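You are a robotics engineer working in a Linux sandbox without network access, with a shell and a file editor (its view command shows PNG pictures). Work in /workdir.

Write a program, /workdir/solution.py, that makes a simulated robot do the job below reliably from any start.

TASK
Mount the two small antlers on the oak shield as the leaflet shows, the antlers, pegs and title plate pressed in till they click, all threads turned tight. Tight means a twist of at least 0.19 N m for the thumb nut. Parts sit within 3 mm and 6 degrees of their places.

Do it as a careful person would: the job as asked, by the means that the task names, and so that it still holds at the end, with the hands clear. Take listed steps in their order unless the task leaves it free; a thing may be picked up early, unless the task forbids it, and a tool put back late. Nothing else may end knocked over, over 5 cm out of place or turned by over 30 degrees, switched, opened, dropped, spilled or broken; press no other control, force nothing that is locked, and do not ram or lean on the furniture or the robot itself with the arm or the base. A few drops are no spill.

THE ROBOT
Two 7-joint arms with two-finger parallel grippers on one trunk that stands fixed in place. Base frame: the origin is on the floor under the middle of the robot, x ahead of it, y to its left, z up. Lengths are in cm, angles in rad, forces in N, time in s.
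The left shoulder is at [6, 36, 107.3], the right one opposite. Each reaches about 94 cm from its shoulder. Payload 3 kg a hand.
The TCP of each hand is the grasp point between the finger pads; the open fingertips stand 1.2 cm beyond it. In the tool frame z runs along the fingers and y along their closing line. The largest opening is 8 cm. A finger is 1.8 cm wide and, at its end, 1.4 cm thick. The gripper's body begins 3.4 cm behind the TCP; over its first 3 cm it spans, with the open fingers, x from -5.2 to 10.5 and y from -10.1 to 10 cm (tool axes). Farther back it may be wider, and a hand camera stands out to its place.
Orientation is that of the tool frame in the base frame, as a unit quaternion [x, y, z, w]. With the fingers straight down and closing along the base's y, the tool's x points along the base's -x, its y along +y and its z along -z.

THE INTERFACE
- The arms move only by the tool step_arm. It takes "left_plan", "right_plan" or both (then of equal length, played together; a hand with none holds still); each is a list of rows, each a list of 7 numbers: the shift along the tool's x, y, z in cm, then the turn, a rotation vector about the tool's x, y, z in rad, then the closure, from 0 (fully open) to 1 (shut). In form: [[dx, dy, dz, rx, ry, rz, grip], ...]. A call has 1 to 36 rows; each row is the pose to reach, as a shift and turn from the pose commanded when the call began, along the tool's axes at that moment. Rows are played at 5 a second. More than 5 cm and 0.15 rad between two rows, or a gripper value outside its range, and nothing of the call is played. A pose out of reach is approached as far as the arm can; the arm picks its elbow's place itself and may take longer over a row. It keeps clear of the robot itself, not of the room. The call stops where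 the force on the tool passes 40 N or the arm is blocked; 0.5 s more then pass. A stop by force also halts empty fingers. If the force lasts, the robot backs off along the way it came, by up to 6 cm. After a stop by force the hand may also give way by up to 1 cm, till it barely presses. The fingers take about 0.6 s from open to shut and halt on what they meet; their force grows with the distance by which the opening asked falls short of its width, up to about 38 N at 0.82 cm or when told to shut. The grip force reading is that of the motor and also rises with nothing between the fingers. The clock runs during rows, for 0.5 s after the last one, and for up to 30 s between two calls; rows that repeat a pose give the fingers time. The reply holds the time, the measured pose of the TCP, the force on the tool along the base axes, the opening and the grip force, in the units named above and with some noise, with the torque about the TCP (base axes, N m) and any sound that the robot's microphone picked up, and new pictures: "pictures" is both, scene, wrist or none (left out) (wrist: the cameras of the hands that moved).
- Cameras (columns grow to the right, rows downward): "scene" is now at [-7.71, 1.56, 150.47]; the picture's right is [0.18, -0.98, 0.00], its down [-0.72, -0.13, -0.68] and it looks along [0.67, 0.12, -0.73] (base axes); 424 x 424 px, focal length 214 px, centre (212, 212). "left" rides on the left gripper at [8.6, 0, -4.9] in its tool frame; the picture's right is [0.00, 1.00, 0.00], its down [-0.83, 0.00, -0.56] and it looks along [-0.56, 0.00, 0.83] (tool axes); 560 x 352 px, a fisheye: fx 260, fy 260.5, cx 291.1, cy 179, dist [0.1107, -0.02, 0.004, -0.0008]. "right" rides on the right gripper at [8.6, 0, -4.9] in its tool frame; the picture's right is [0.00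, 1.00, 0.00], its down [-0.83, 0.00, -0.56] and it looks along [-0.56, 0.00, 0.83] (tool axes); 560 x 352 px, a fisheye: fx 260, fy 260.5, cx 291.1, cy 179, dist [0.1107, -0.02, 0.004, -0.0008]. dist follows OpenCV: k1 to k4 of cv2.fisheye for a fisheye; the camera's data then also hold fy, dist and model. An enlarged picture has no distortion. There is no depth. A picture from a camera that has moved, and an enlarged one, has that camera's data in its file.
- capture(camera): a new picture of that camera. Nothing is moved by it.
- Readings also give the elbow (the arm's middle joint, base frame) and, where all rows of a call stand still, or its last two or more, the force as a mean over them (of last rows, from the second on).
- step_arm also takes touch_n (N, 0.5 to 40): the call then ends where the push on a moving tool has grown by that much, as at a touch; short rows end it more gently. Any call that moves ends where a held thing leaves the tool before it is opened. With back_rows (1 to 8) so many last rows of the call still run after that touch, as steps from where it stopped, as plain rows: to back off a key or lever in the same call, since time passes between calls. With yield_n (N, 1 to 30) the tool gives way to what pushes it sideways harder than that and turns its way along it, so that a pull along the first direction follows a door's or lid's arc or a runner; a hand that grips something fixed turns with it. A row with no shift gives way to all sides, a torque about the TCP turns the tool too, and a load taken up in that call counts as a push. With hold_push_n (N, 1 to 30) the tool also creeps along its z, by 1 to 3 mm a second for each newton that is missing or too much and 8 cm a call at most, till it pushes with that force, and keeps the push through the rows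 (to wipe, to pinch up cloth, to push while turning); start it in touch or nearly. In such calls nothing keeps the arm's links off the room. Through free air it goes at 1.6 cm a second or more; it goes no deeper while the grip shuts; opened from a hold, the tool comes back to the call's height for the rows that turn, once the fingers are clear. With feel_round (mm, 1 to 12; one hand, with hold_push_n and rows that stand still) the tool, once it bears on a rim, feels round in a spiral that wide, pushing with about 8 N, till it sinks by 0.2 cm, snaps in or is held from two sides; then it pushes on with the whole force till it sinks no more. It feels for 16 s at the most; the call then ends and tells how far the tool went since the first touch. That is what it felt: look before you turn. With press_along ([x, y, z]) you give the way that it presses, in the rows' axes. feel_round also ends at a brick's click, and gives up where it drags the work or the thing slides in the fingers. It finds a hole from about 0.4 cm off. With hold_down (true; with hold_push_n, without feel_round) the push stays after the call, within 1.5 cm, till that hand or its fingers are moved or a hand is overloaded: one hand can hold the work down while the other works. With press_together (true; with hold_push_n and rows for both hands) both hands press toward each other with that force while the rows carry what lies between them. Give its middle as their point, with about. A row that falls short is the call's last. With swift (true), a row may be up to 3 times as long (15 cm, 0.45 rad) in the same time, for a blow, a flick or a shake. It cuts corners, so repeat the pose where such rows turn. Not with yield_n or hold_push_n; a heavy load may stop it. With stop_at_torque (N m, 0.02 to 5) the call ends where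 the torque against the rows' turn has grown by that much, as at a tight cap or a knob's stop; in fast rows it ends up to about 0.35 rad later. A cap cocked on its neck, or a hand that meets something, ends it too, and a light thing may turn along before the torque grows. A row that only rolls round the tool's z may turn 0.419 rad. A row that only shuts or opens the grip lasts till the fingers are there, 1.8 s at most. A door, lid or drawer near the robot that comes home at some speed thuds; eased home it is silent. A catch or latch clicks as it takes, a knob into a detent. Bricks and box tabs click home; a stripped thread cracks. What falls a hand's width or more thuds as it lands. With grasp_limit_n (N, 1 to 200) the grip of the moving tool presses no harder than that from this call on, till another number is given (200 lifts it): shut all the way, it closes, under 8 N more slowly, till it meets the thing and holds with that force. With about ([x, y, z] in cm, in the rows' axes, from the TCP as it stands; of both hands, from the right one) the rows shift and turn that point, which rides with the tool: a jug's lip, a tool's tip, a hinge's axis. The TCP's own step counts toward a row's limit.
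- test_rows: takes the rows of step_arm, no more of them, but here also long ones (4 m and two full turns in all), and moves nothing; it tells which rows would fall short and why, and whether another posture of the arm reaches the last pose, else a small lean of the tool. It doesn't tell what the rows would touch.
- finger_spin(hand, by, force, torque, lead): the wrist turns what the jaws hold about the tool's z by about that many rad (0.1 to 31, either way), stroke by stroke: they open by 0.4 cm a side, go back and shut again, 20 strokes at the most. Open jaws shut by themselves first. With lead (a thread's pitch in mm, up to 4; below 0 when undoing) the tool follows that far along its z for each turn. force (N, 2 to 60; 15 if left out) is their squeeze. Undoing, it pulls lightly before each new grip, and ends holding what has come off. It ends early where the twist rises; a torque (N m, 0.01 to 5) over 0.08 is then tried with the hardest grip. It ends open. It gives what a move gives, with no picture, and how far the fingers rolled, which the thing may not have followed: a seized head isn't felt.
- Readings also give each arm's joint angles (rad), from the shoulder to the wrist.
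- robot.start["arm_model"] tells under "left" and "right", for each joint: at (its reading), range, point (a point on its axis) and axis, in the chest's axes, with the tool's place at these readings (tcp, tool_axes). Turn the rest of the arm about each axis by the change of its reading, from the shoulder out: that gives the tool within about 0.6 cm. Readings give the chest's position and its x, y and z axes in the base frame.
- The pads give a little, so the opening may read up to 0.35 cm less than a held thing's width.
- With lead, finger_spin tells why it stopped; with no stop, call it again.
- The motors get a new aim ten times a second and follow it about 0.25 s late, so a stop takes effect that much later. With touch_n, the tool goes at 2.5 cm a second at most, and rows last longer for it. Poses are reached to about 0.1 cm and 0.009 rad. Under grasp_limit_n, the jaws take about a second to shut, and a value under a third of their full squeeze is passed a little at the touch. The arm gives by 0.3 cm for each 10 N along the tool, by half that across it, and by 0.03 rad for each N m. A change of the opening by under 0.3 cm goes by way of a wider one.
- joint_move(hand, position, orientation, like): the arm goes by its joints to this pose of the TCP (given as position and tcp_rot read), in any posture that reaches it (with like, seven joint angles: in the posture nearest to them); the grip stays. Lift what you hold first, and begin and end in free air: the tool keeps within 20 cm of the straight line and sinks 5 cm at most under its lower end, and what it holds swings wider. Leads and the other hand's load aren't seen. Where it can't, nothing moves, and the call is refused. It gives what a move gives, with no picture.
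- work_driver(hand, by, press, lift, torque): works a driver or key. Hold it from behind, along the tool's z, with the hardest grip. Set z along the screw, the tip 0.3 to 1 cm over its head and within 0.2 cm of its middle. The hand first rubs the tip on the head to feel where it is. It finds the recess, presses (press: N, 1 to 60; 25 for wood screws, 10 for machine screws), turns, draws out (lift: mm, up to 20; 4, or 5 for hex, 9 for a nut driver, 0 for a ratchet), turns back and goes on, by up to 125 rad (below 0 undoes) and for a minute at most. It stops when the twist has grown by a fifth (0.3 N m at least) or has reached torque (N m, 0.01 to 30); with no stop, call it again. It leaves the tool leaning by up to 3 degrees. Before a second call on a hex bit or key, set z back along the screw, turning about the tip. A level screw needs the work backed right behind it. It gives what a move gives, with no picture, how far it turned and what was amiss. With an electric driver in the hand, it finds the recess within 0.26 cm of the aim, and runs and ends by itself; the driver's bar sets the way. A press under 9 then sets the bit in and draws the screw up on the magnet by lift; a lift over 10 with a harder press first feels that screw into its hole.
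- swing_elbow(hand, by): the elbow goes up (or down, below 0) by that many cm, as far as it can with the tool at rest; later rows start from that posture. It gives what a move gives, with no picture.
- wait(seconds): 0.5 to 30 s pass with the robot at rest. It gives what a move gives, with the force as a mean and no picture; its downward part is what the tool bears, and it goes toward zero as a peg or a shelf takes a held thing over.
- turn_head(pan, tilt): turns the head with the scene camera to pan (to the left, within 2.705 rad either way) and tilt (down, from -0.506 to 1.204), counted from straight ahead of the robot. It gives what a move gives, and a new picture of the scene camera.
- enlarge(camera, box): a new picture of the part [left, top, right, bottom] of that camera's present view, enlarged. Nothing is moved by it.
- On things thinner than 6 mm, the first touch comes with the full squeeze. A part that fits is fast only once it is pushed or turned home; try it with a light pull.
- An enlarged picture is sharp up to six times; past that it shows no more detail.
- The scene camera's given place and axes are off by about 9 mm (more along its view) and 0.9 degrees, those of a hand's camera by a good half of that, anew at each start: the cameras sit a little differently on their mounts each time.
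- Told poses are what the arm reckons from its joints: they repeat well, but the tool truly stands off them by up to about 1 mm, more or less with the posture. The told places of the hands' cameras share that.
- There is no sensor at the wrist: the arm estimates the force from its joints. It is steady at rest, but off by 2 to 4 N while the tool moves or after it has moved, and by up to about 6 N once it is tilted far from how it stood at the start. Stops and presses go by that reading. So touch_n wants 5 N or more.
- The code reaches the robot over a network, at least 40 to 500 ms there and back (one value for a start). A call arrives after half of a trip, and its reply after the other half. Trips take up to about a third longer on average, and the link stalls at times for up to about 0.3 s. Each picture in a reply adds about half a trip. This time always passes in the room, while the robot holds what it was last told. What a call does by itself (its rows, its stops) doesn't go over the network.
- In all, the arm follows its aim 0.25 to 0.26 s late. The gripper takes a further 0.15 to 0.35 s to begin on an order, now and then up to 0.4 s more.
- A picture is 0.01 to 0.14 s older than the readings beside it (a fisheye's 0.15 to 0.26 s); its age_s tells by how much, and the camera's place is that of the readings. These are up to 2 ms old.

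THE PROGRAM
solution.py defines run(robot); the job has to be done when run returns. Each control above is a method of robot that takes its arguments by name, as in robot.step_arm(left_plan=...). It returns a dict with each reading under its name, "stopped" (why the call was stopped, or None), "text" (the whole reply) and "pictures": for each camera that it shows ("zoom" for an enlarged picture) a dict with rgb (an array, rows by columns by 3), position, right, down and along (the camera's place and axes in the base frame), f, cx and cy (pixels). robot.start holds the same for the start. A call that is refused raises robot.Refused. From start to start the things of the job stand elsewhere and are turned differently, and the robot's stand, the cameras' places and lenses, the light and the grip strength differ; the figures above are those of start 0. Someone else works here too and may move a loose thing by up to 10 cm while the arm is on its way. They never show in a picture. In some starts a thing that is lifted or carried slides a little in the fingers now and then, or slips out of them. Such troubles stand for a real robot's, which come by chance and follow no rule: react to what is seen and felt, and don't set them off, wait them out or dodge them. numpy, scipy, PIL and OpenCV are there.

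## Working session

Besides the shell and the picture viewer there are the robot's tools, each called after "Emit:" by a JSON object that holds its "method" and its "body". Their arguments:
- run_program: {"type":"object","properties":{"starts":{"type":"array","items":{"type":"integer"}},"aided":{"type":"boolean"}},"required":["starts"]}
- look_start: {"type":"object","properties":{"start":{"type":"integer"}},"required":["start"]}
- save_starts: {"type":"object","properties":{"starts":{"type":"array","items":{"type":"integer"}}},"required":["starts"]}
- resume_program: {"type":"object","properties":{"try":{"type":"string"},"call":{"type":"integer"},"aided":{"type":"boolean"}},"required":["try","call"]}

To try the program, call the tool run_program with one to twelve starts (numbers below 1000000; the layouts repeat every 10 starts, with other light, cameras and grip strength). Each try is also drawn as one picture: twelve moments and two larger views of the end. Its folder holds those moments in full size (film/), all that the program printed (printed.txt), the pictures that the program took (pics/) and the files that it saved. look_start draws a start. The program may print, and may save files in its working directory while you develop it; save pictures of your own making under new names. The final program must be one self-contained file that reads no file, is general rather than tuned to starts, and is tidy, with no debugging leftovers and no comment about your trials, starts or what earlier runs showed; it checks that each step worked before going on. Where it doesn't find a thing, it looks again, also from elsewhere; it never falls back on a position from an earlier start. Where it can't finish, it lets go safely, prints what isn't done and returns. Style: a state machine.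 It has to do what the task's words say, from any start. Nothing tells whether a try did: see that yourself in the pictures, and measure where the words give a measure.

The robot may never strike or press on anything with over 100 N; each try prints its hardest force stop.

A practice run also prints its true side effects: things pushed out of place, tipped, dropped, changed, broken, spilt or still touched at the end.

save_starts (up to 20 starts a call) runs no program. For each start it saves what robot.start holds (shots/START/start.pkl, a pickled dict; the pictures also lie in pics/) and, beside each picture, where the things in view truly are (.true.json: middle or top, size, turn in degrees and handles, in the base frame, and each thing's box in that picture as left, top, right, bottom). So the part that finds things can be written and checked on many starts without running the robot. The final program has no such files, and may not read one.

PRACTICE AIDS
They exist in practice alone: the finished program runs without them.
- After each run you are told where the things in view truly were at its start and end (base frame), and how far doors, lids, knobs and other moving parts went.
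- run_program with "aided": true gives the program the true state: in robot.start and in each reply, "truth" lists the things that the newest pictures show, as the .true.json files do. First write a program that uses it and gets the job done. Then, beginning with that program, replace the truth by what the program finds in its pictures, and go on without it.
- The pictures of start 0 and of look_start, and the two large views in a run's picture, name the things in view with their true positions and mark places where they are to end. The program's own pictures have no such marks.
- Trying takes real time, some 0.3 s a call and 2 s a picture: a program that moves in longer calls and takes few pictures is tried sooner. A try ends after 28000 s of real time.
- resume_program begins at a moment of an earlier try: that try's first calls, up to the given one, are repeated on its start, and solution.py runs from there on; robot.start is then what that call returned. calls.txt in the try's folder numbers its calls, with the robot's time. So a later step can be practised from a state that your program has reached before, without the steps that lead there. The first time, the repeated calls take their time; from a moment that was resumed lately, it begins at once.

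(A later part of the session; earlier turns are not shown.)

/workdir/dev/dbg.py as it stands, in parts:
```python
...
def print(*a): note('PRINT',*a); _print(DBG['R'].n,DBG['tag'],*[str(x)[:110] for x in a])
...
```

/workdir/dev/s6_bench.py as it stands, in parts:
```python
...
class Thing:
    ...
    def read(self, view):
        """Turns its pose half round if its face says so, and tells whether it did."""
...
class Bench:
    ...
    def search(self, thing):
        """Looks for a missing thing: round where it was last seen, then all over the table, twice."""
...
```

```bash
cd /workdir; python3 - <<'E'
import glob,re
for f in sorted(glob.glob('runs/0*/trace.txt')):
    L=open(f).read().split('\n')
    for i,l in enumerate(L):
        if 'left the tool' in l and 'PRINT' not in l:
            # last fit before
            prev=[x for x in L[max(0,i-400):i] if ' fit ' in x]
            kind=prev[-1].split(' fit ')[1][:22] if prev else ''
            if 'antler' not in ''.join(prev[-3:]): continue
            nxt=[x for x in L[i:i+3000] if ' fit ' in x and kind[:6] in x and re.search(r' m(0\.[789]|1\.)',x)]
            print(f.split('/')[1], l.strip()[:60], re.findall(r'row \d+',l)); print('     was',prev[-1].strip()[:110]); print('     now',nxt[0].strip()[:110] if nxt else None)
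E
grep -n "^AREA" dev/s*.py
```

```text
018_start22 131     l {} [76.88 27.11 85.48] w 0.0 F [ 1.6  1.4 -0.6] Tz ['row 2']
     was 130       fit shield m0.76 s0.50 d [ 0.02 -0.03  0.02] [0.1 0.  0.1] err [-0.08 -0.08  0.02] tilt 0.1/0
     now None
018_start25 89     l {} [86.44 45.58 87.41] w 0.0 F [-1.7 -2.5  0.9] Tz  ['row 8']
     was 87       fit forked antler m0.83 s0.81 d [ 0.06  0.03 -0.01] [-0.  -0.2  0.3]
     now 100       fit forked antler m0.84 s0.91 d [ 0.19 -0.03 -0.01] [-0.   0.1 -1.7]
025_start21 143     l {} [81.66 20.43 85.83] w 0.0 F [-0.5 -0.3  0.6] Tz ['row 4']
     was 142       fit shield m0.67 s0.43 d [-0.1   0.   -0.01] [-0.2  0.  -0.6] err [-0.05  0.31 -0.01] tilt 0.2/0
     now None
025_start26 103     l {} [81.92 34.83 87.06] w 0.0 F [-2.8  0.5 -1.6] Tz ['row 15']
     was 98       fit forked antler m0.93 s0.81 d [ 0.06 -0.08 -0.  ] [-0.9 -0.6 -0.5]
     now 113       fit forked antler m0.87 s0.92 d [-0.   -0.08  0.  ] [ 0.6 -0.2 -0.5]
026_start22 100     l {} [86.67 57.51 85.99] w 0.0 F [ 2.2  1.6 -1. ] Tz ['row 5']
     was 98       fit forked antler m0.88 s0.81 d [ 0.05 -0.08 -0.  ] [-0.9 -0.6 -0.5]
     now None
026_start23 101     l {} [86.58 57.78 86.56] w 0.0 F [ 0.1 -0.7  1.5] Tz ['row 6']
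     was 97       fit forked antler m0.92 s0.80 d [ 0.07 -0.04 -0.  ] [-1.  -0.8 -0.7]
     now 121       fit forked antler m0.81 s0.14 d [-0.08  0.01 -0.02] [-0.  -0.1 -0.3]
027_start30 148     l {} [72.13 25.13 84.18] w 0.0 F [-0.6 -1.2  0.6] Tz ['row 12']
     was 145       fit nut m0.89 s1.00 d [0.1  0.   0.01] [-0.   0.1 -0. ] err [0.04 0.05 0.05] tilt 0.2/0
     now 160       fit nut m0.87 s1.00 d [-0.04  0.    0.  ] [-0.   0.1  0. ] err [-0.08  0.1   0.03] tilt 0.0/0
032_start52 848     l {} [76.84 22.7  88.42] w 0.0 F [ 0.4 -3.   0.9] Tz ['row 3']
     was 847       fit three-point antler m0.38 s0.57 d [-0.01  0.14  0.12] [-1.  -0.7  0.8]
     now 867       fit three-point antler m0.93 s1.00 d [-0.05 -0.05  0.  ] [-0.1  0.   0.2]
032_start52 886     l {} [79.52 39.39 92.67] w 0.0 F [-1.9 -1.4  0.3] Tz ['row 12']
     was 885       fit three-point antler m0.46 s0.91 d [ 0.09 -0.16  0.23] [ 1.3 -3.4 -3. ]
     now 966       fit three-point antler m0.96 s0.85 d [-0.05  0.22 -0.  ] [-1.1  0.5 -0.8]
032_start52 973     l {} [76.24 35.25 92.08] w 0.0 F [-2.7  0.   2.7] Tz ['row 7']
     was 971       fit three-point antler m0.78 s0.84 d [ 0.21 -0.05 -0.  ] [-0.1 -1.   2.9]
     now 1089       fit three-point antler m0.95 s0.96 d [-0.04 -0.   -0.  ] [-0.4 -0.6  0.1]
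035_start56 219     l {} [86.64 52.44 87.04] w 0.0 F [-1.3 -0.2 -1.2] Tz ['row 7']
     was 216       fit forked antler m0.96 s0.80 d [ 0.01 -0.02 -0.  ] [-0.8 -0.4 -0.4]
     now 237       fit forked antler m0.91 s1.00 d [-0.24  0.   -0.01] [ 0.6 -0.3  0.5]
035_start56 243     l {} [89.7  62.97 97.25] w 0.0 F [-2.4  2.3  1.8] Tz ['row 8']
     was 241       fit forked antler m0.88 s0.98 d [-0.09  0.03 -0.  ] [ 0.4 -0.1  0.2]
     now 261       fit forked antler m0.95 s1.00 d [-0.14  0.06 -0.  ] [ 0.5 -0.3  0.1]
035_start57 322     l {} [72.54 11.29 88.93] w 0.0 F [-0.5  0.9 -0.1] Tz ['row 10']
     was 319       fit three-point antler m0.93 s0.59 d [-0.06 -0.05 -0.03] [ 1.3 -2.8  0.1]
     now 342       fit three-point antler m0.99 s0.81 d [0.13 0.04 0.01] [0.3 0.6 0.2]
035_start57 462     l {} [79.87 40.28 92.6 ] w 0.0 F [ 1.7  1.4 -1.2] Tz ['row 15']
     was 461       fit three-point antler m0.39 s0.78 d [-0.02  0.05 -0.08] [ 0.7  0.3 -0. ]
     now 481       fit three-point antler m0.91 s0.93 d [-0.01 -0.01  0.  ] [-0.1 -0.3  0.3]
036_start62 285     r {} [83.42 -3.14 85.72] w 0.0 F [ 1.3 -0.4 -0.3] Tz ['row 12']
     was 283       fit three-point antler m0.86 s0.90 d [-0.12  0.07 -0.01] [0.3 0.6 0.8]
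     now 308       fit three-point antler m0.95 s1.00 d [-0.01 -0.17 -0.  ] [-0.5  0.4  0.3]
039_start65 100     l {} [86.21 44.95 86.65] w 0.0 F [-0.2 -3.7 -1.8] Tz ['row 8']
     was 96       fit forked antler m0.91 s0.80 d [ 0.02 -0.15 -0.  ] [-0.9 -0.6 -0.4]
     now None
047_start70 111     l {} [68.92 48.44 83.64] w 2.29 F [-1.2  0.4 -1.2] T ['row 9']
     was 109       fit cover m0.94 s0.96 d [ 0.03  0.01 -0.  ] [-0. -0. -0.] err [ 0.03 -0.01  0.04] tilt 0.5/0
     now 132       fit cover m0.99 s1.00 d [-0.    0.02  0.  ] [-0.1 -0.   0.2] err [0.01 0.01 0.01] tilt 0.2/0
047_start71 454     r {} [82.06 -5.65 88.58] w 0.0 F [-4.6  0.1 -1. ] Tz ['row 15']
     was 452       fit three-point antler m0.91 s0.93 d [ 0.01  0.03 -0.01] [ 0.5 -0.4 -0. ]
     now 468       fit three-point antler m0.96 s1.00 d [ 0.01 -0.16 -0.  ] [-0.4 -0.3  0.3]
048_start76 374     l {} [86.62 49.35 88.06] w 0.0 F [2.  0.3 0.8] Tz -0 ['row 8']
     was 370       fit forked antler m0.86 s0.75 d [-0.   -0.04 -0.01] [-0.7 -0.1 -0.7]
     now 393       fit forked antler m0.88 s1.00 d [-0.13  0.12  0.  ] [ 0.4 -0.4  0. ]
048_start76 508     r {} [68.2   7.   85.06] w 0.0 F [-1.9  1.  -0.4] Tz ['row 15']
     was 505       fit three-point antler m0.91 s0.78 d [ 0.06  0.05 -0.01] [-1.1 -2.1 -0.4]
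     now 529       fit three-point antler m0.98 s1.00 d [-0.08  0.04 -0.  ] [-0.5 -0.3  0.1]
dev/s3b_scan.py:5:AREA = np.array([[48.0, -36.0], [108.0, 80.0]])     # the corners of the place where things are looked for
```

Emit:
{"method": "run_program", "body": {"starts": [90,91,92,93,94]}}

```text
start 90: the program ran to its end; ended at 1093 s after 419 calls; force stops 0; side effects: none; picture: runs/055_start90/film.png
truly, at the start (base frame, cm): oak shield middle [70.1, 26.6, 77.5], turned 88.0 degrees; backing pad middle [61.8, 58.7, 75.8], turned -95.0 degrees; walnut block middle [78.9, 53.0, 75.7], turned -88.0 degrees; leather cover middle [70.7, 57.9, 75.8], turned -95.0 degrees; thick washer middle [64.1, 8.4, 76.5], turned -179.0 degrees; thick washer middle [64.2, 2.6, 76.5], turned -179.0 degrees; brass collar middle [64.3, -4.1, 76.6], turned -179.0 degrees; brass collar middle [64.4, -10.9, 76.6], turned -179.0 degrees; thumb nut middle [86.4, 33.6, 74.8], turned 99.0 degrees; thumb nut middle [89.4, 14.2, 74.8], turned -11.0 degrees; forked antler middle [91.3, 53.3, 74.9], turned -172.0 degrees; three-point antler middle [87.3, -5.3, 74.8], turned -8.0 degrees; title plate middle [58.5, -7.2, 74.8], turned -83.0 degrees; hanging peg middle [79.0, 8.7, 76.9], turned -63.0 degrees; hanging peg middle [56.9, 9.5, 76.9], turned -14.0 degrees; hanging peg middle [76.8, -10.3, 76.9], turned -6.0 degrees
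truly, at the end (base frame, cm): oak shield middle [69.7, 26.9, 77.5], turned 87.0 degrees; backing pad middle [64.2, 27.1, 76.2], turned -93.0 degrees; walnut block middle [64.3, 27.2, 78.2], turned 87.0 degrees; leather cover middle [64.2, 27.1, 79.1], turned -93.0 degrees; thick washer middle [64.5, 33.3, 79.5], turned 159.0 degrees; thick washer middle [64.0, 21.0, 79.5], turned -172.0 degrees; brass collar middle [64.1, 25.0, 79.6], turned -165.0 degrees; brass collar middle [64.3, 29.5, 79.6], turned -178.0 degrees; thumb nut middle [63.9, 21.0, 80.5], turned 13.0 degrees; thumb nut middle [64.5, 33.3, 80.5], turned 68.0 degrees; forked antler middle [57.8, 22.0, 83.3], turned 88.0 degrees; three-point antler middle [58.4, 33.2, 83.3], turned 86.0 degrees; title plate middle [70.5, 26.8, 75.7], turned 87.0 degrees; hanging peg middle [74.6, 32.8, 77.6], turned -48.0 degrees; hanging peg middle [74.0, 20.5, 77.6], turned 1.0 degrees; hanging peg middle [77.8, 26.5, 77.6], turned -81.0 degrees
all parts are mounted

start 91: the program ran to its end; ended at 1314 s after 580 calls; force stops 0; side effects: none; picture: runs/055_start91/film.png
truly, at the start (base frame, cm): oak shield middle [81.3, 17.2, 77.5], turned -87.0 degrees; backing pad middle [61.0, 41.3, 75.8], turned -87.0 degrees; walnut block middle [78.4, 42.3, 75.7], turned -86.0 degrees; leather cover middle [70.0, 41.8, 75.8], turned -87.0 degrees; thick washer middle [63.1, -2.5, 76.5], turned 180.0 degrees; thick washer middle [63.1, -8.3, 76.5], turned 180.0 degrees; brass collar middle [63.1, -15.0, 76.6], turned 180.0 degrees; brass collar middle [63.1, -21.8, 76.6], turned 180.0 degrees; thumb nut middle [63.9, 24.2, 74.8], turned 166.0 degrees; thumb nut middle [82.3, -2.2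, 74.8], turned 9.0 degrees; forked antler middle [91.3, 43.3, 74.9], turned -172.0 degrees; three-point antler middle [87.3, -15.3, 74.8], turned -8.0 degrees; title plate middle [74.4, -21.2, 75.0], turned 26.0 degrees; hanging peg middle [58.1, 1.2, 76.9], turned -157.0 degrees; hanging peg middle [69.6, -27.2, 76.9], turned -122.0 degrees; hanging peg middle [74.4, -1.8, 76.9], turned 162.0 degrees
truly, at the end (base frame, cm): oak shield middle [75.2, 19.1, 77.5], turned -110.0 degrees; backing pad middle [80.4, 17.2, 76.2], turned -110.0 degrees; walnut block middle [80.3, 17.2, 78.2], turned -110.0 degrees; leather cover middle [80.4, 17.2, 79.1], turned -110.0 degrees; thick washer middle [82.5, 23.0, 79.5], turned -174.0 degrees; thick washer middle [78.3, 11.5, 79.5], turned -150.0 degrees; brass collar middle [81.1, 19.4, 79.6], turned -165.0 degrees; brass collar middle [79.6, 15.1, 79.6], turned -180.0 degrees; thumb nut middle [82.5, 23.1, 80.5], turned 96.0 degrees; thumb nut middle [78.3, 11.4, 80.5], turned -19.0 degrees; forked antler middle [88.0, 20.3, 83.3], turned -110.0 degrees; three-point antler middle [84.4, 9.9, 83.3], turned -109.0 degrees; title plate middle [74.5, 19.4, 75.7], turned -110.0 degrees; hanging peg middle [73.2, 26.5, 77.6], turned -142.0 degrees; hanging peg middle [67.7, 22.0, 77.6], turned -122.0 degrees; hanging peg middle [68.9, 14.9, 77.6], turned -177.0 degrees
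insert: stopped in row 7 (left hand): the held thing left the tool; the commanded pose is now the measured one
insert: the three-point antler does not go into its place
all parts are mounted

start 92: the program ran to its end; ended at 1852 s after 651 calls; force stops 0; side effects: none; picture: runs/055_start92/film.png
truly, at the start (base frame, cm): oak shield middle [71.6, 24.2, 77.5], turned -85.0 degrees; backing pad middle [62.4, 57.0, 75.8], turned -94.0 degrees; walnut block middle [79.4, 61.0, 75.7], turned 90.0 degrees; leather cover middle [71.4, 56.5, 75.8], turned -94.0 degrees; thick washer middle [62.7, 5.4, 76.5], turned -179.0 degrees; thick washer middle [62.7, -0.4, 76.5], turned -179.0 degrees; brass collar middle [62.8, -7.1, 76.6], turned -179.0 degrees; brass collar middle [62.9, -13.9, 76.6], turned -179.0 degrees; thumb nut middle [54.8, 28.0, 74.8], turned -35.0 degrees; thumb nut middle [56.3, 6.1, 74.8], turned -26.0 degrees; forked antler middle [91.3, 53.3, 74.9], turned -172.0 degrees; three-point antler middle [87.3, -5.3, 74.8], turned -8.0 degrees; title plate middle [74.0, -12.3, 74.8], turned 111.0 degrees; hanging peg middle [56.3, -2.8, 76.9], turned -50.0 degrees; hanging peg middle [90.2, 9.6, 76.9], turned 150.0 degrees; hanging peg middle [74.7, 3.2, 76.9], turned 133.0 degrees
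truly, at the end (base frame, cm): oak shield middle [71.4, 23.6, 77.5], turned -85.0 degrees; backing pad middle [76.9, 24.0, 76.2], turned -85.0 degrees; walnut block middle [76.9, 24.0, 78.2], turned -85.0 degrees; leather cover middle [76.9, 24.0, 79.1], turned -85.0 degrees; thick washer middle [76.3, 30.2, 79.5], turned -158.0 degrees; thick washer middle [77.4, 17.9, 79.5], turned -125.0 degrees; brass collar middle [77.1, 21.9, 79.6], turned -155.0 degrees; brass collar middle [76.7, 26.3, 79.6], turned -162.0 degrees; thumb nut middle [76.3, 30.2, 80.5], turned -48.0 degrees; thumb nut middle [77.4, 17.9, 80.5], turned -71.0 degrees; forked antler middle [82.6, 30.1, 83.3], turned -85.0 degrees; three-point antler middle [83.6, 19.1, 83.3], turned -85.0 degrees; title plate middle [70.6, 23.5, 75.7], turned -85.0 degrees; hanging peg middle [67.5, 17.0, 77.6], turned -34.0 degrees; hanging peg middle [63.4, 22.9, 77.6], turned -164.0 degrees; hanging peg middle [66.4, 29.3, 77.6], turned 163.0 degrees
insert: as it is held, the pad does not go to its place
go_on: as it is held, the pad gets no nearer to its place
insert: the three-point antler does not go into its place
insert: as it is held, the three-point antler does not go to its place
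all parts are mounted

start 93: the program ran to its end; ended at 1380 s after 471 calls; force stops 0; side effects: none; picture: runs/055_start93/film.png
truly, at the start (base frame, cm): oak shield middle [71.6, 29.3, 77.5], turned -92.0 degrees; backing pad middle [60.1, 55.2, 75.8], turned -81.0 degrees; walnut block middle [78.2, 61.0, 75.7], turned 86.0 degrees; leather cover middle [69.0, 56.6, 75.8], turned -81.0 degrees; thick washer middle [63.2, 7.9, 76.5], turned 177.0 degrees; thick washer middle [63.0, 2.1, 76.5], turned 177.0 degrees; brass collar middle [62.7, -4.6, 76.6], turned 177.0 degrees; brass collar middle [62.3, -11.3, 76.6], turned 177.0 degrees; thumb nut middle [75.9, -5.6, 74.8], turned -81.0 degrees; thumb nut middle [56.0, -7.3, 74.8], turned 151.0 degrees; forked antler middle [91.3, 53.3, 74.9], turned -172.0 degrees; three-point antler middle [87.3, -5.3, 74.8], turned -8.0 degrees; title plate middle [90.2, 13.7, 74.8], turned -47.0 degrees; hanging peg middle [62.9, 13.7, 76.9], turned -108.0 degrees; hanging peg middle [55.4, 23.3, 76.9], turned 119.0 degrees; hanging peg middle [76.4, 13.9, 76.9], turned 106.0 degrees
truly, at the end (base frame, cm): oak shield middle [71.8, 29.2, 77.5], turned -92.0 degrees; backing pad middle [77.3, 29.0, 76.2], turned -92.0 degrees; walnut block middle [77.2, 29.0, 78.2], turned -92.0 degrees; leather cover middle [77.3, 29.0, 79.1], turned -92.0 degrees; thick washer middle [77.0, 22.8, 79.5], turned -174.0 degrees; thick washer middle [77.4, 35.2, 79.5], turned -156.0 degrees; brass collar middle [77.2, 26.8, 79.6], turned 138.0 degrees; brass collar middle [77.3, 31.3, 79.6], turned -153.0 degrees; thumb nut middle [77.0, 22.8, 80.5], turned -114.0 degrees; thumb nut middle [77.5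, 35.2, 80.5], turned 104.0 degrees; forked antler middle [83.7, 34.3, 83.3], turned -92.0 degrees; three-point antler middle [83.3, 23.2, 83.3], turned -92.0 degrees; title plate middle [71.0, 29.3, 75.7], turned -92.0 degrees; hanging peg middle [63.8, 29.5, 77.6], turned -90.0 degrees; hanging peg middle [67.6, 35.6, 77.6], turned 133.0 degrees; hanging peg middle [67.1, 23.2, 77.7], turned 111.0 degrees
insert: stopped in row 12 (left hand): the held thing left the tool; the commanded pose is now the measured one
all parts are mounted

start 94: the program ran to its end; ended at 1331 s after 466 calls; force stops 0; side effects: none; picture: runs/055_start94/film.png
truly, at the start (base frame, cm): oak shield middle [75.2, 22.7, 77.5], turned 173.0 degrees; backing pad middle [58.6, 48.5, 75.8], turned -90.0 degrees; walnut block middle [76.7, 48.4, 75.7], turned -99.0 degrees; leather cover middle [67.6, 48.5, 75.8], turned -90.0 degrees; thick washer middle [63.5, 3.2, 76.5], turned 179.0 degrees; thick washer middle [63.4, -2.6, 76.5], turned 179.0 degrees; brass collar middle [63.2, -9.3, 76.6], turned 179.0 degrees; brass collar middle [63.1, -16.1, 76.6], turned 179.0 degrees; thumb nut middle [93.3, 24.7, 74.8], turned -96.0 degrees; thumb nut middle [76.3, -11.5, 74.8], turned -134.0 degrees; forked antler middle [91.3, 48.3, 74.9], turned -172.0 degrees; three-point antler middle [87.3, -10.3, 74.8], turned -8.0 degrees; title plate middle [68.9, -14.7, 75.6], turned -91.0 degrees; hanging peg middle [92.8, 12.1, 76.9], turned -25.0 degrees; hanging peg middle [55.4, -4.8, 76.9], turned 154.0 degrees; hanging peg middle [61.4, -22.8, 76.9], turned -119.0 degrees
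truly, at the end (base frame, cm): oak shield middle [74.7, 22.6, 77.5], turned 171.0 degrees; backing pad middle [74.0, 17.1, 76.2], turned -9.0 degrees; walnut block middle [74.0, 17.1, 78.2], turned 171.0 degrees; leather cover middle [73.9, 17.1, 79.1], turned 171.0 degrees; thick washer middle [80.0, 16.2, 79.5], turned 97.0 degrees; thick washer middle [67.8, 18.2, 79.5], turned -113.0 degrees; brass collar middle [76.1, 16.8, 79.6], turned -151.0 degrees; brass collar middle [71.7, 17.5, 79.6], turned -151.0 degrees; thumb nut middle [67.8, 18.1, 80.5], turned -35.0 degrees; thumb nut middle [80.0, 16.2, 80.5], turned -77.0 degrees; forked antler middle [78.5, 10.2, 83.3], turned 172.0 degrees; three-point antler middle [67.4, 11.8, 83.3], turned 170.0 degrees; title plate middle [74.9, 23.4, 75.7], turned 171.0 degrees; hanging peg middle [76.0, 30.5, 77.6], turned -115.0 degrees; hanging peg middle [81.6, 26.1, 77.6], turned -176.0 degrees; hanging peg middle [69.3, 28.0, 77.6], turned -165.0 degrees
insert: stopped in row 16 (left hand): the held thing left the tool; the commanded pose is now the measured one
all parts are mounted
```

```bash
cd /workdir; python3 - <<'E'
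import glob,cv2,numpy as np
ims=[]
for r in ['054_start85','054_start86','054_start87','054_start89','055_start90','055_start91','055_start92','055_start93','055_start94']:
    fs=sorted([f for f in glob.glob(f'runs/{r}/pics/*.png') if 'scene' not in f],key=lambda f:int(f.split('/')[-1].split('_')[0]))
    im=cv2.imread(fs[-1]); cv2.putText(im,r+' '+fs[-1].split('/')[-1],(4,16),0,.55,(0,255,255),1); ims.append(im)
cv2.imwrite('pics/a.png',np.vstack([np.hstack(ims[i:i+3]) for i in range(0,9,3)]))
E
```

```text
(no output)
```

View /workdir/pics/a.png

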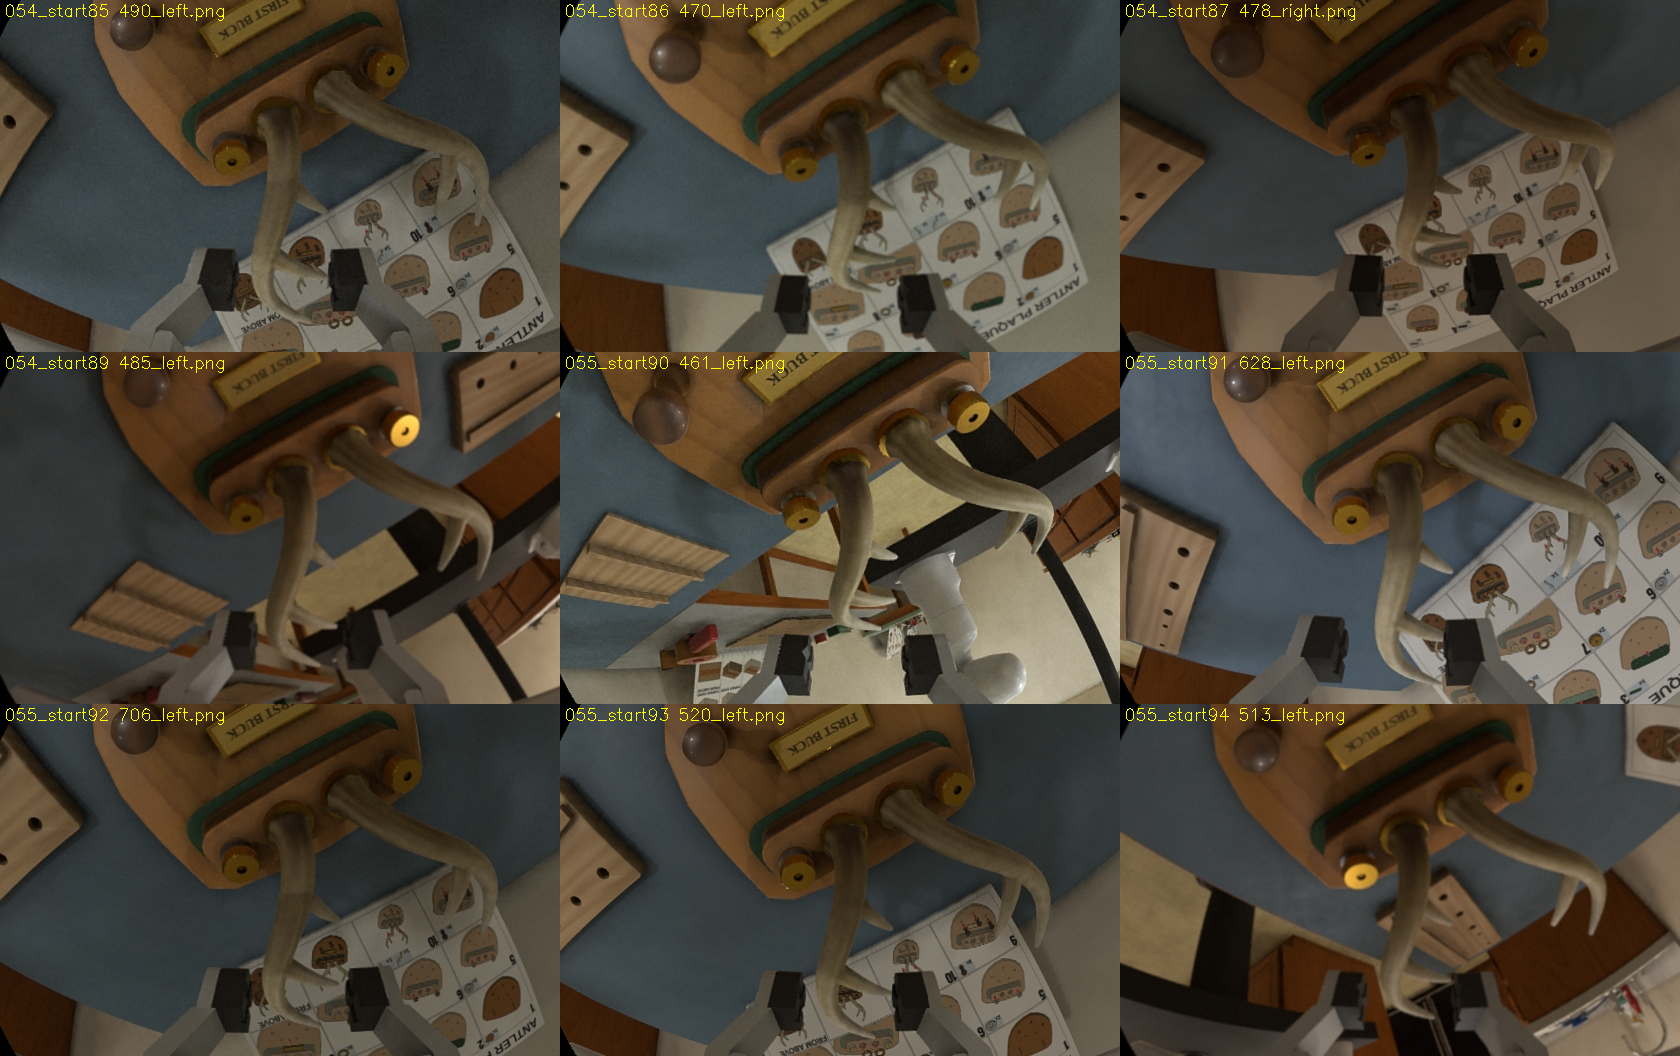

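View /workdir/runs/055_start91/film.png

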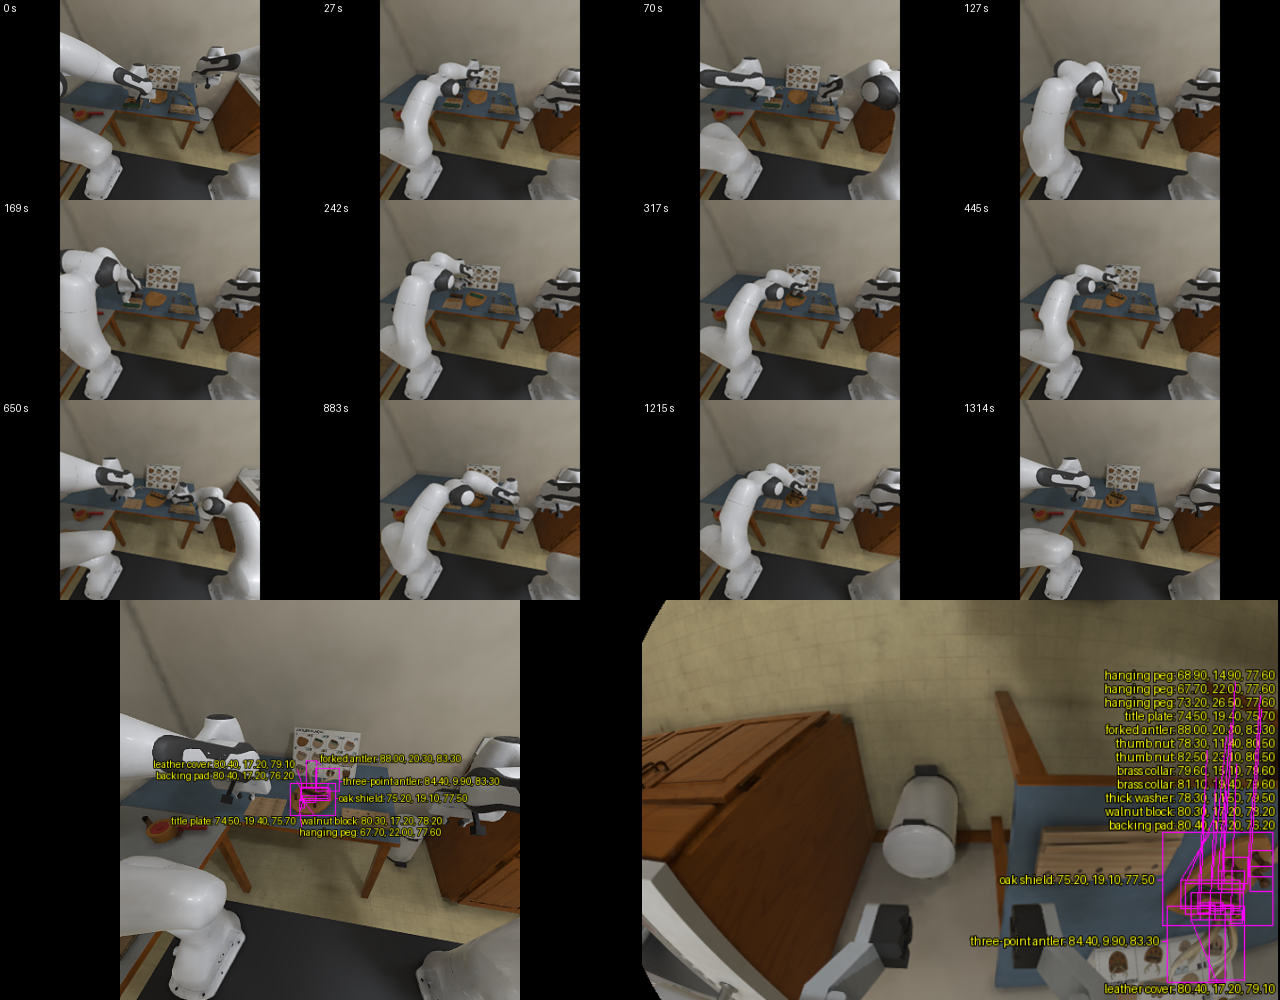

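```bash
cd /workdir; cat > dev/t60.py <<'E'
import numpy as np
# shield x y yaw | pad block cover w w c c n n fork three plate p p p
R={85:"74.0 19.0 -92|79.5 18.7 -92,79.4 18.8 -92,79.4 18.8 89,79.6 25.0,79.3 12.7,79.5 20.9,79.4 16.5,79.6 25.0,79.3 12.6,85.7 24.3 -90,85.5 13.0 -92,73.2 19.0 -92,69.7 25.2,69.3 12.8,65.9 19.2",
86:"73.0 21.2 -89|78.5 21.3 -89,78.4 21.2 -89,78.5 21.2 -89,78.4 27.4,78.6 15.1,78.4 23.6,78.5 19.0,78.6 15.0,78.4 27.4,84.6 26.9 -89,84.7 15.7 -90,72.2 21.2 -89,68.5 27.3,68.7 14.9,65.0 21.1",
87:"69.2 18.5 -84|74.6 19.1 -84,74.7 19.0 -84,74.7 19.0 -84,73.9 25.2,75.2 12.9,74.4 21.3,74.9 16.8,75.3 12.9,74.0 25.2,80.2 25.2 -83,81.4 14.0 -85,68.4 18.4 -84,64.0 24.1,61.3 17.7,65.4 11.9",
89:"79.6 21.0 85|74.1 21.5 -95,74.1 21.4 86,74.1 21.5 -95,73.5 15.3,74.6 27.7,73.8 19.3,74.2 23.8,73.6 15.3,74.6 27.6,67.5 16.3 87,68.3 27.5 85,80.4 20.9 85,87.6 20.3,84.6 26.8,83.6 14.4",
90:"69.7 26.9 87|64.2 27.1 -93,64.3 27.2 87,64.2 27.1 -93,64.5 33.3,64.0 21.0,64.1 25.0,64.3 29.5,63.9 21.0,64.5 33.3,57.8 22.0 88,58.4 33.2 86,70.5 26.8 87,74.6 32.8,74.0 20.5,77.8 26.5",
91:"75.2 19.1 -110|80.4 17.2 -110,80.3 17.2 -110,80.4 17.2 -110,82.5 23.0,78.3 11.5,81.1 19.4,79.6 15.1,82.5 23.1,78.3 11.4,88.0 20.3 -110,84.4 9.9 -109,74.5 19.4 -110,73.2 26.5,67.7 22.0,68.9 14.9",
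92:"71.4 23.6 -85|76.9 24.0 -85,76.9 24.0 -85,76.9 24.0 -85,76.3 30.2,77.4 17.9,77.1 21.9,76.7 26.3,76.3 30.2,77.4 17.9,82.6 30.1 -85,83.6 19.1 -85,70.6 23.5 -85,67.5 17.0,63.4 22.9,66.4 29.3",
93:"71.8 29.2 -92|77.3 29.0 -92,77.2 29.0 -92,77.3 29.0 -92,77.0 22.8,77.4 35.2,77.2 26.8,77.3 31.3,77.0 22.8,77.5 35.2,83.7 34.3 -92,83.3 23.2 -92,71.0 29.3 -92,63.8 29.5,67.6 35.6,67.1 23.2",
94:"74.7 22.6 171|74.0 17.1 -9,74.0 17.1 171,73.9 17.1 171,80.0 16.2,67.8 18.2,76.1 16.8,71.7 17.5,67.8 18.1,80.0 16.2,78.5 10.2 172,67.4 11.8 170,74.9 23.4 171,76.0 30.5,81.6 26.1,69.3 28.0"}
A=[];Y=[]
for k,s in R.items():
    a,b=s.split('|'); x,y,t=map(float,a.split()); P=[list(map(float,p.split())) for p in b.split(',')]
    c,n=np.cos(np.radians(t)),np.sin(np.radians(t)); Q=np.array([[(p[0]-x)*c+(p[1]-y)*n,-(p[0]-x)*n+(p[1]-y)*c] for p in P])
    for i,j in((3,5),(5,7),(7,9),(12,15)): Q[i:j]=Q[i:j][np.argsort(Q[i:j,0])]
    A.append(Q); Y.append([((p[2]-t+90)%180-90) if i in(0,2) else (p[2]-t+180)%360-180 for i,p in enumerate(P) if len(p)>2])
A=np.array(A); M=np.median(A,0); print(M.round(2).tolist()); print('max off mm',(10*np.linalg.norm(A-M,axis=2).max(0)).round(1)); print('max turn',np.abs(Y).max(0))
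E
python3 dev/t60.py; cmp solution.py runs/055_start94/solution.py && echo same as tried; grep -n -i "truth\|open(\|pickle\|start [0-9]\|debug\|trial\|earlier run" solution.py; grep -n "^import\|^from\|print(" solution.py; head -22 solution.py; tail -12 solution.py
```

```text
[[0.01, 5.51], [0.02, 5.44], [0.01, 5.51], [-6.19, 5.46], [6.2, 5.49], [-2.24, 5.46], [2.29, 5.5], [-6.2, 5.48], [6.2, 5.52], [-5.51, 11.64], [5.6, 11.7], [-0.03, -0.8], [-6.18, -4.51], [-0.02, -8.03], [6.18, -4.48]]
max off mm [1.8 2.1 1.1 1.2 1.2 1.7 1.2 1.  1.  2.4 1.6 0.6 1.4 1.4 1.8]
max turn [0. 1. 1. 2. 1. 0.]
same as tried
8:import re
9:from contextlib import suppress
10:from functools import cached_property, lru_cache
11:from itertools import chain, islice, product
13:import numpy as np
14:import cv2
15:from numpy.linalg import norm
16:from scipy.interpolate import CubicSpline
17:from scipy.ndimage import distance_transform_edt, maximum_filter
18:from scipy.optimize import least_squares
19:from scipy.spatial import ConvexHull
20:from scipy.spatial.transform import Rotation
1967:                print(f'{state.__name__}: {trouble}')
2002:                print(f'the {thing.kind} is nowhere to be seen')
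2526:        print('not mounted: ' + ', '.join(left) if left else 'all parts are mounted')
"""Mounts two antlers on an oak shield, with all the parts that the leaflet shows and in its order.

Things are found with the hands' cameras, by their colour and by fitting the edges of their known shapes.
Grasps are planned over a height map of the table. A part that cannot go straight to its place is set down or
handed over for a better grasp. Each part is watched in the hand, and checked in its place before the next is taken.
Poses are 4 x 4 matrices in the base frame, lengths are in cm.
"""
import re
from contextlib import suppress
from functools import cached_property, lru_cache
from itertools import chain, islice, product

import numpy as np
import cv2
from numpy.linalg import norm
from scipy.interpolate import CubicSpline
from scipy.ndimage import distance_transform_edt, maximum_filter
from scipy.optimize import least_squares
from scipy.spatial import ConvexHull
from scipy.spatial.transform import Rotation

# ---------------------------------------------------------------- geometry
    def finish(self):
        left = [kind for kind, _ in self.steps]
        print('not mounted: ' + ', '.join(left) if left else 'all parts are mounted')
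        if self.arm.load:
            self.lay_down()
        for arm in self.bench.arms:
            self.bench.park(arm)
        return None


def run(robot):
    Job(robot).run()
```

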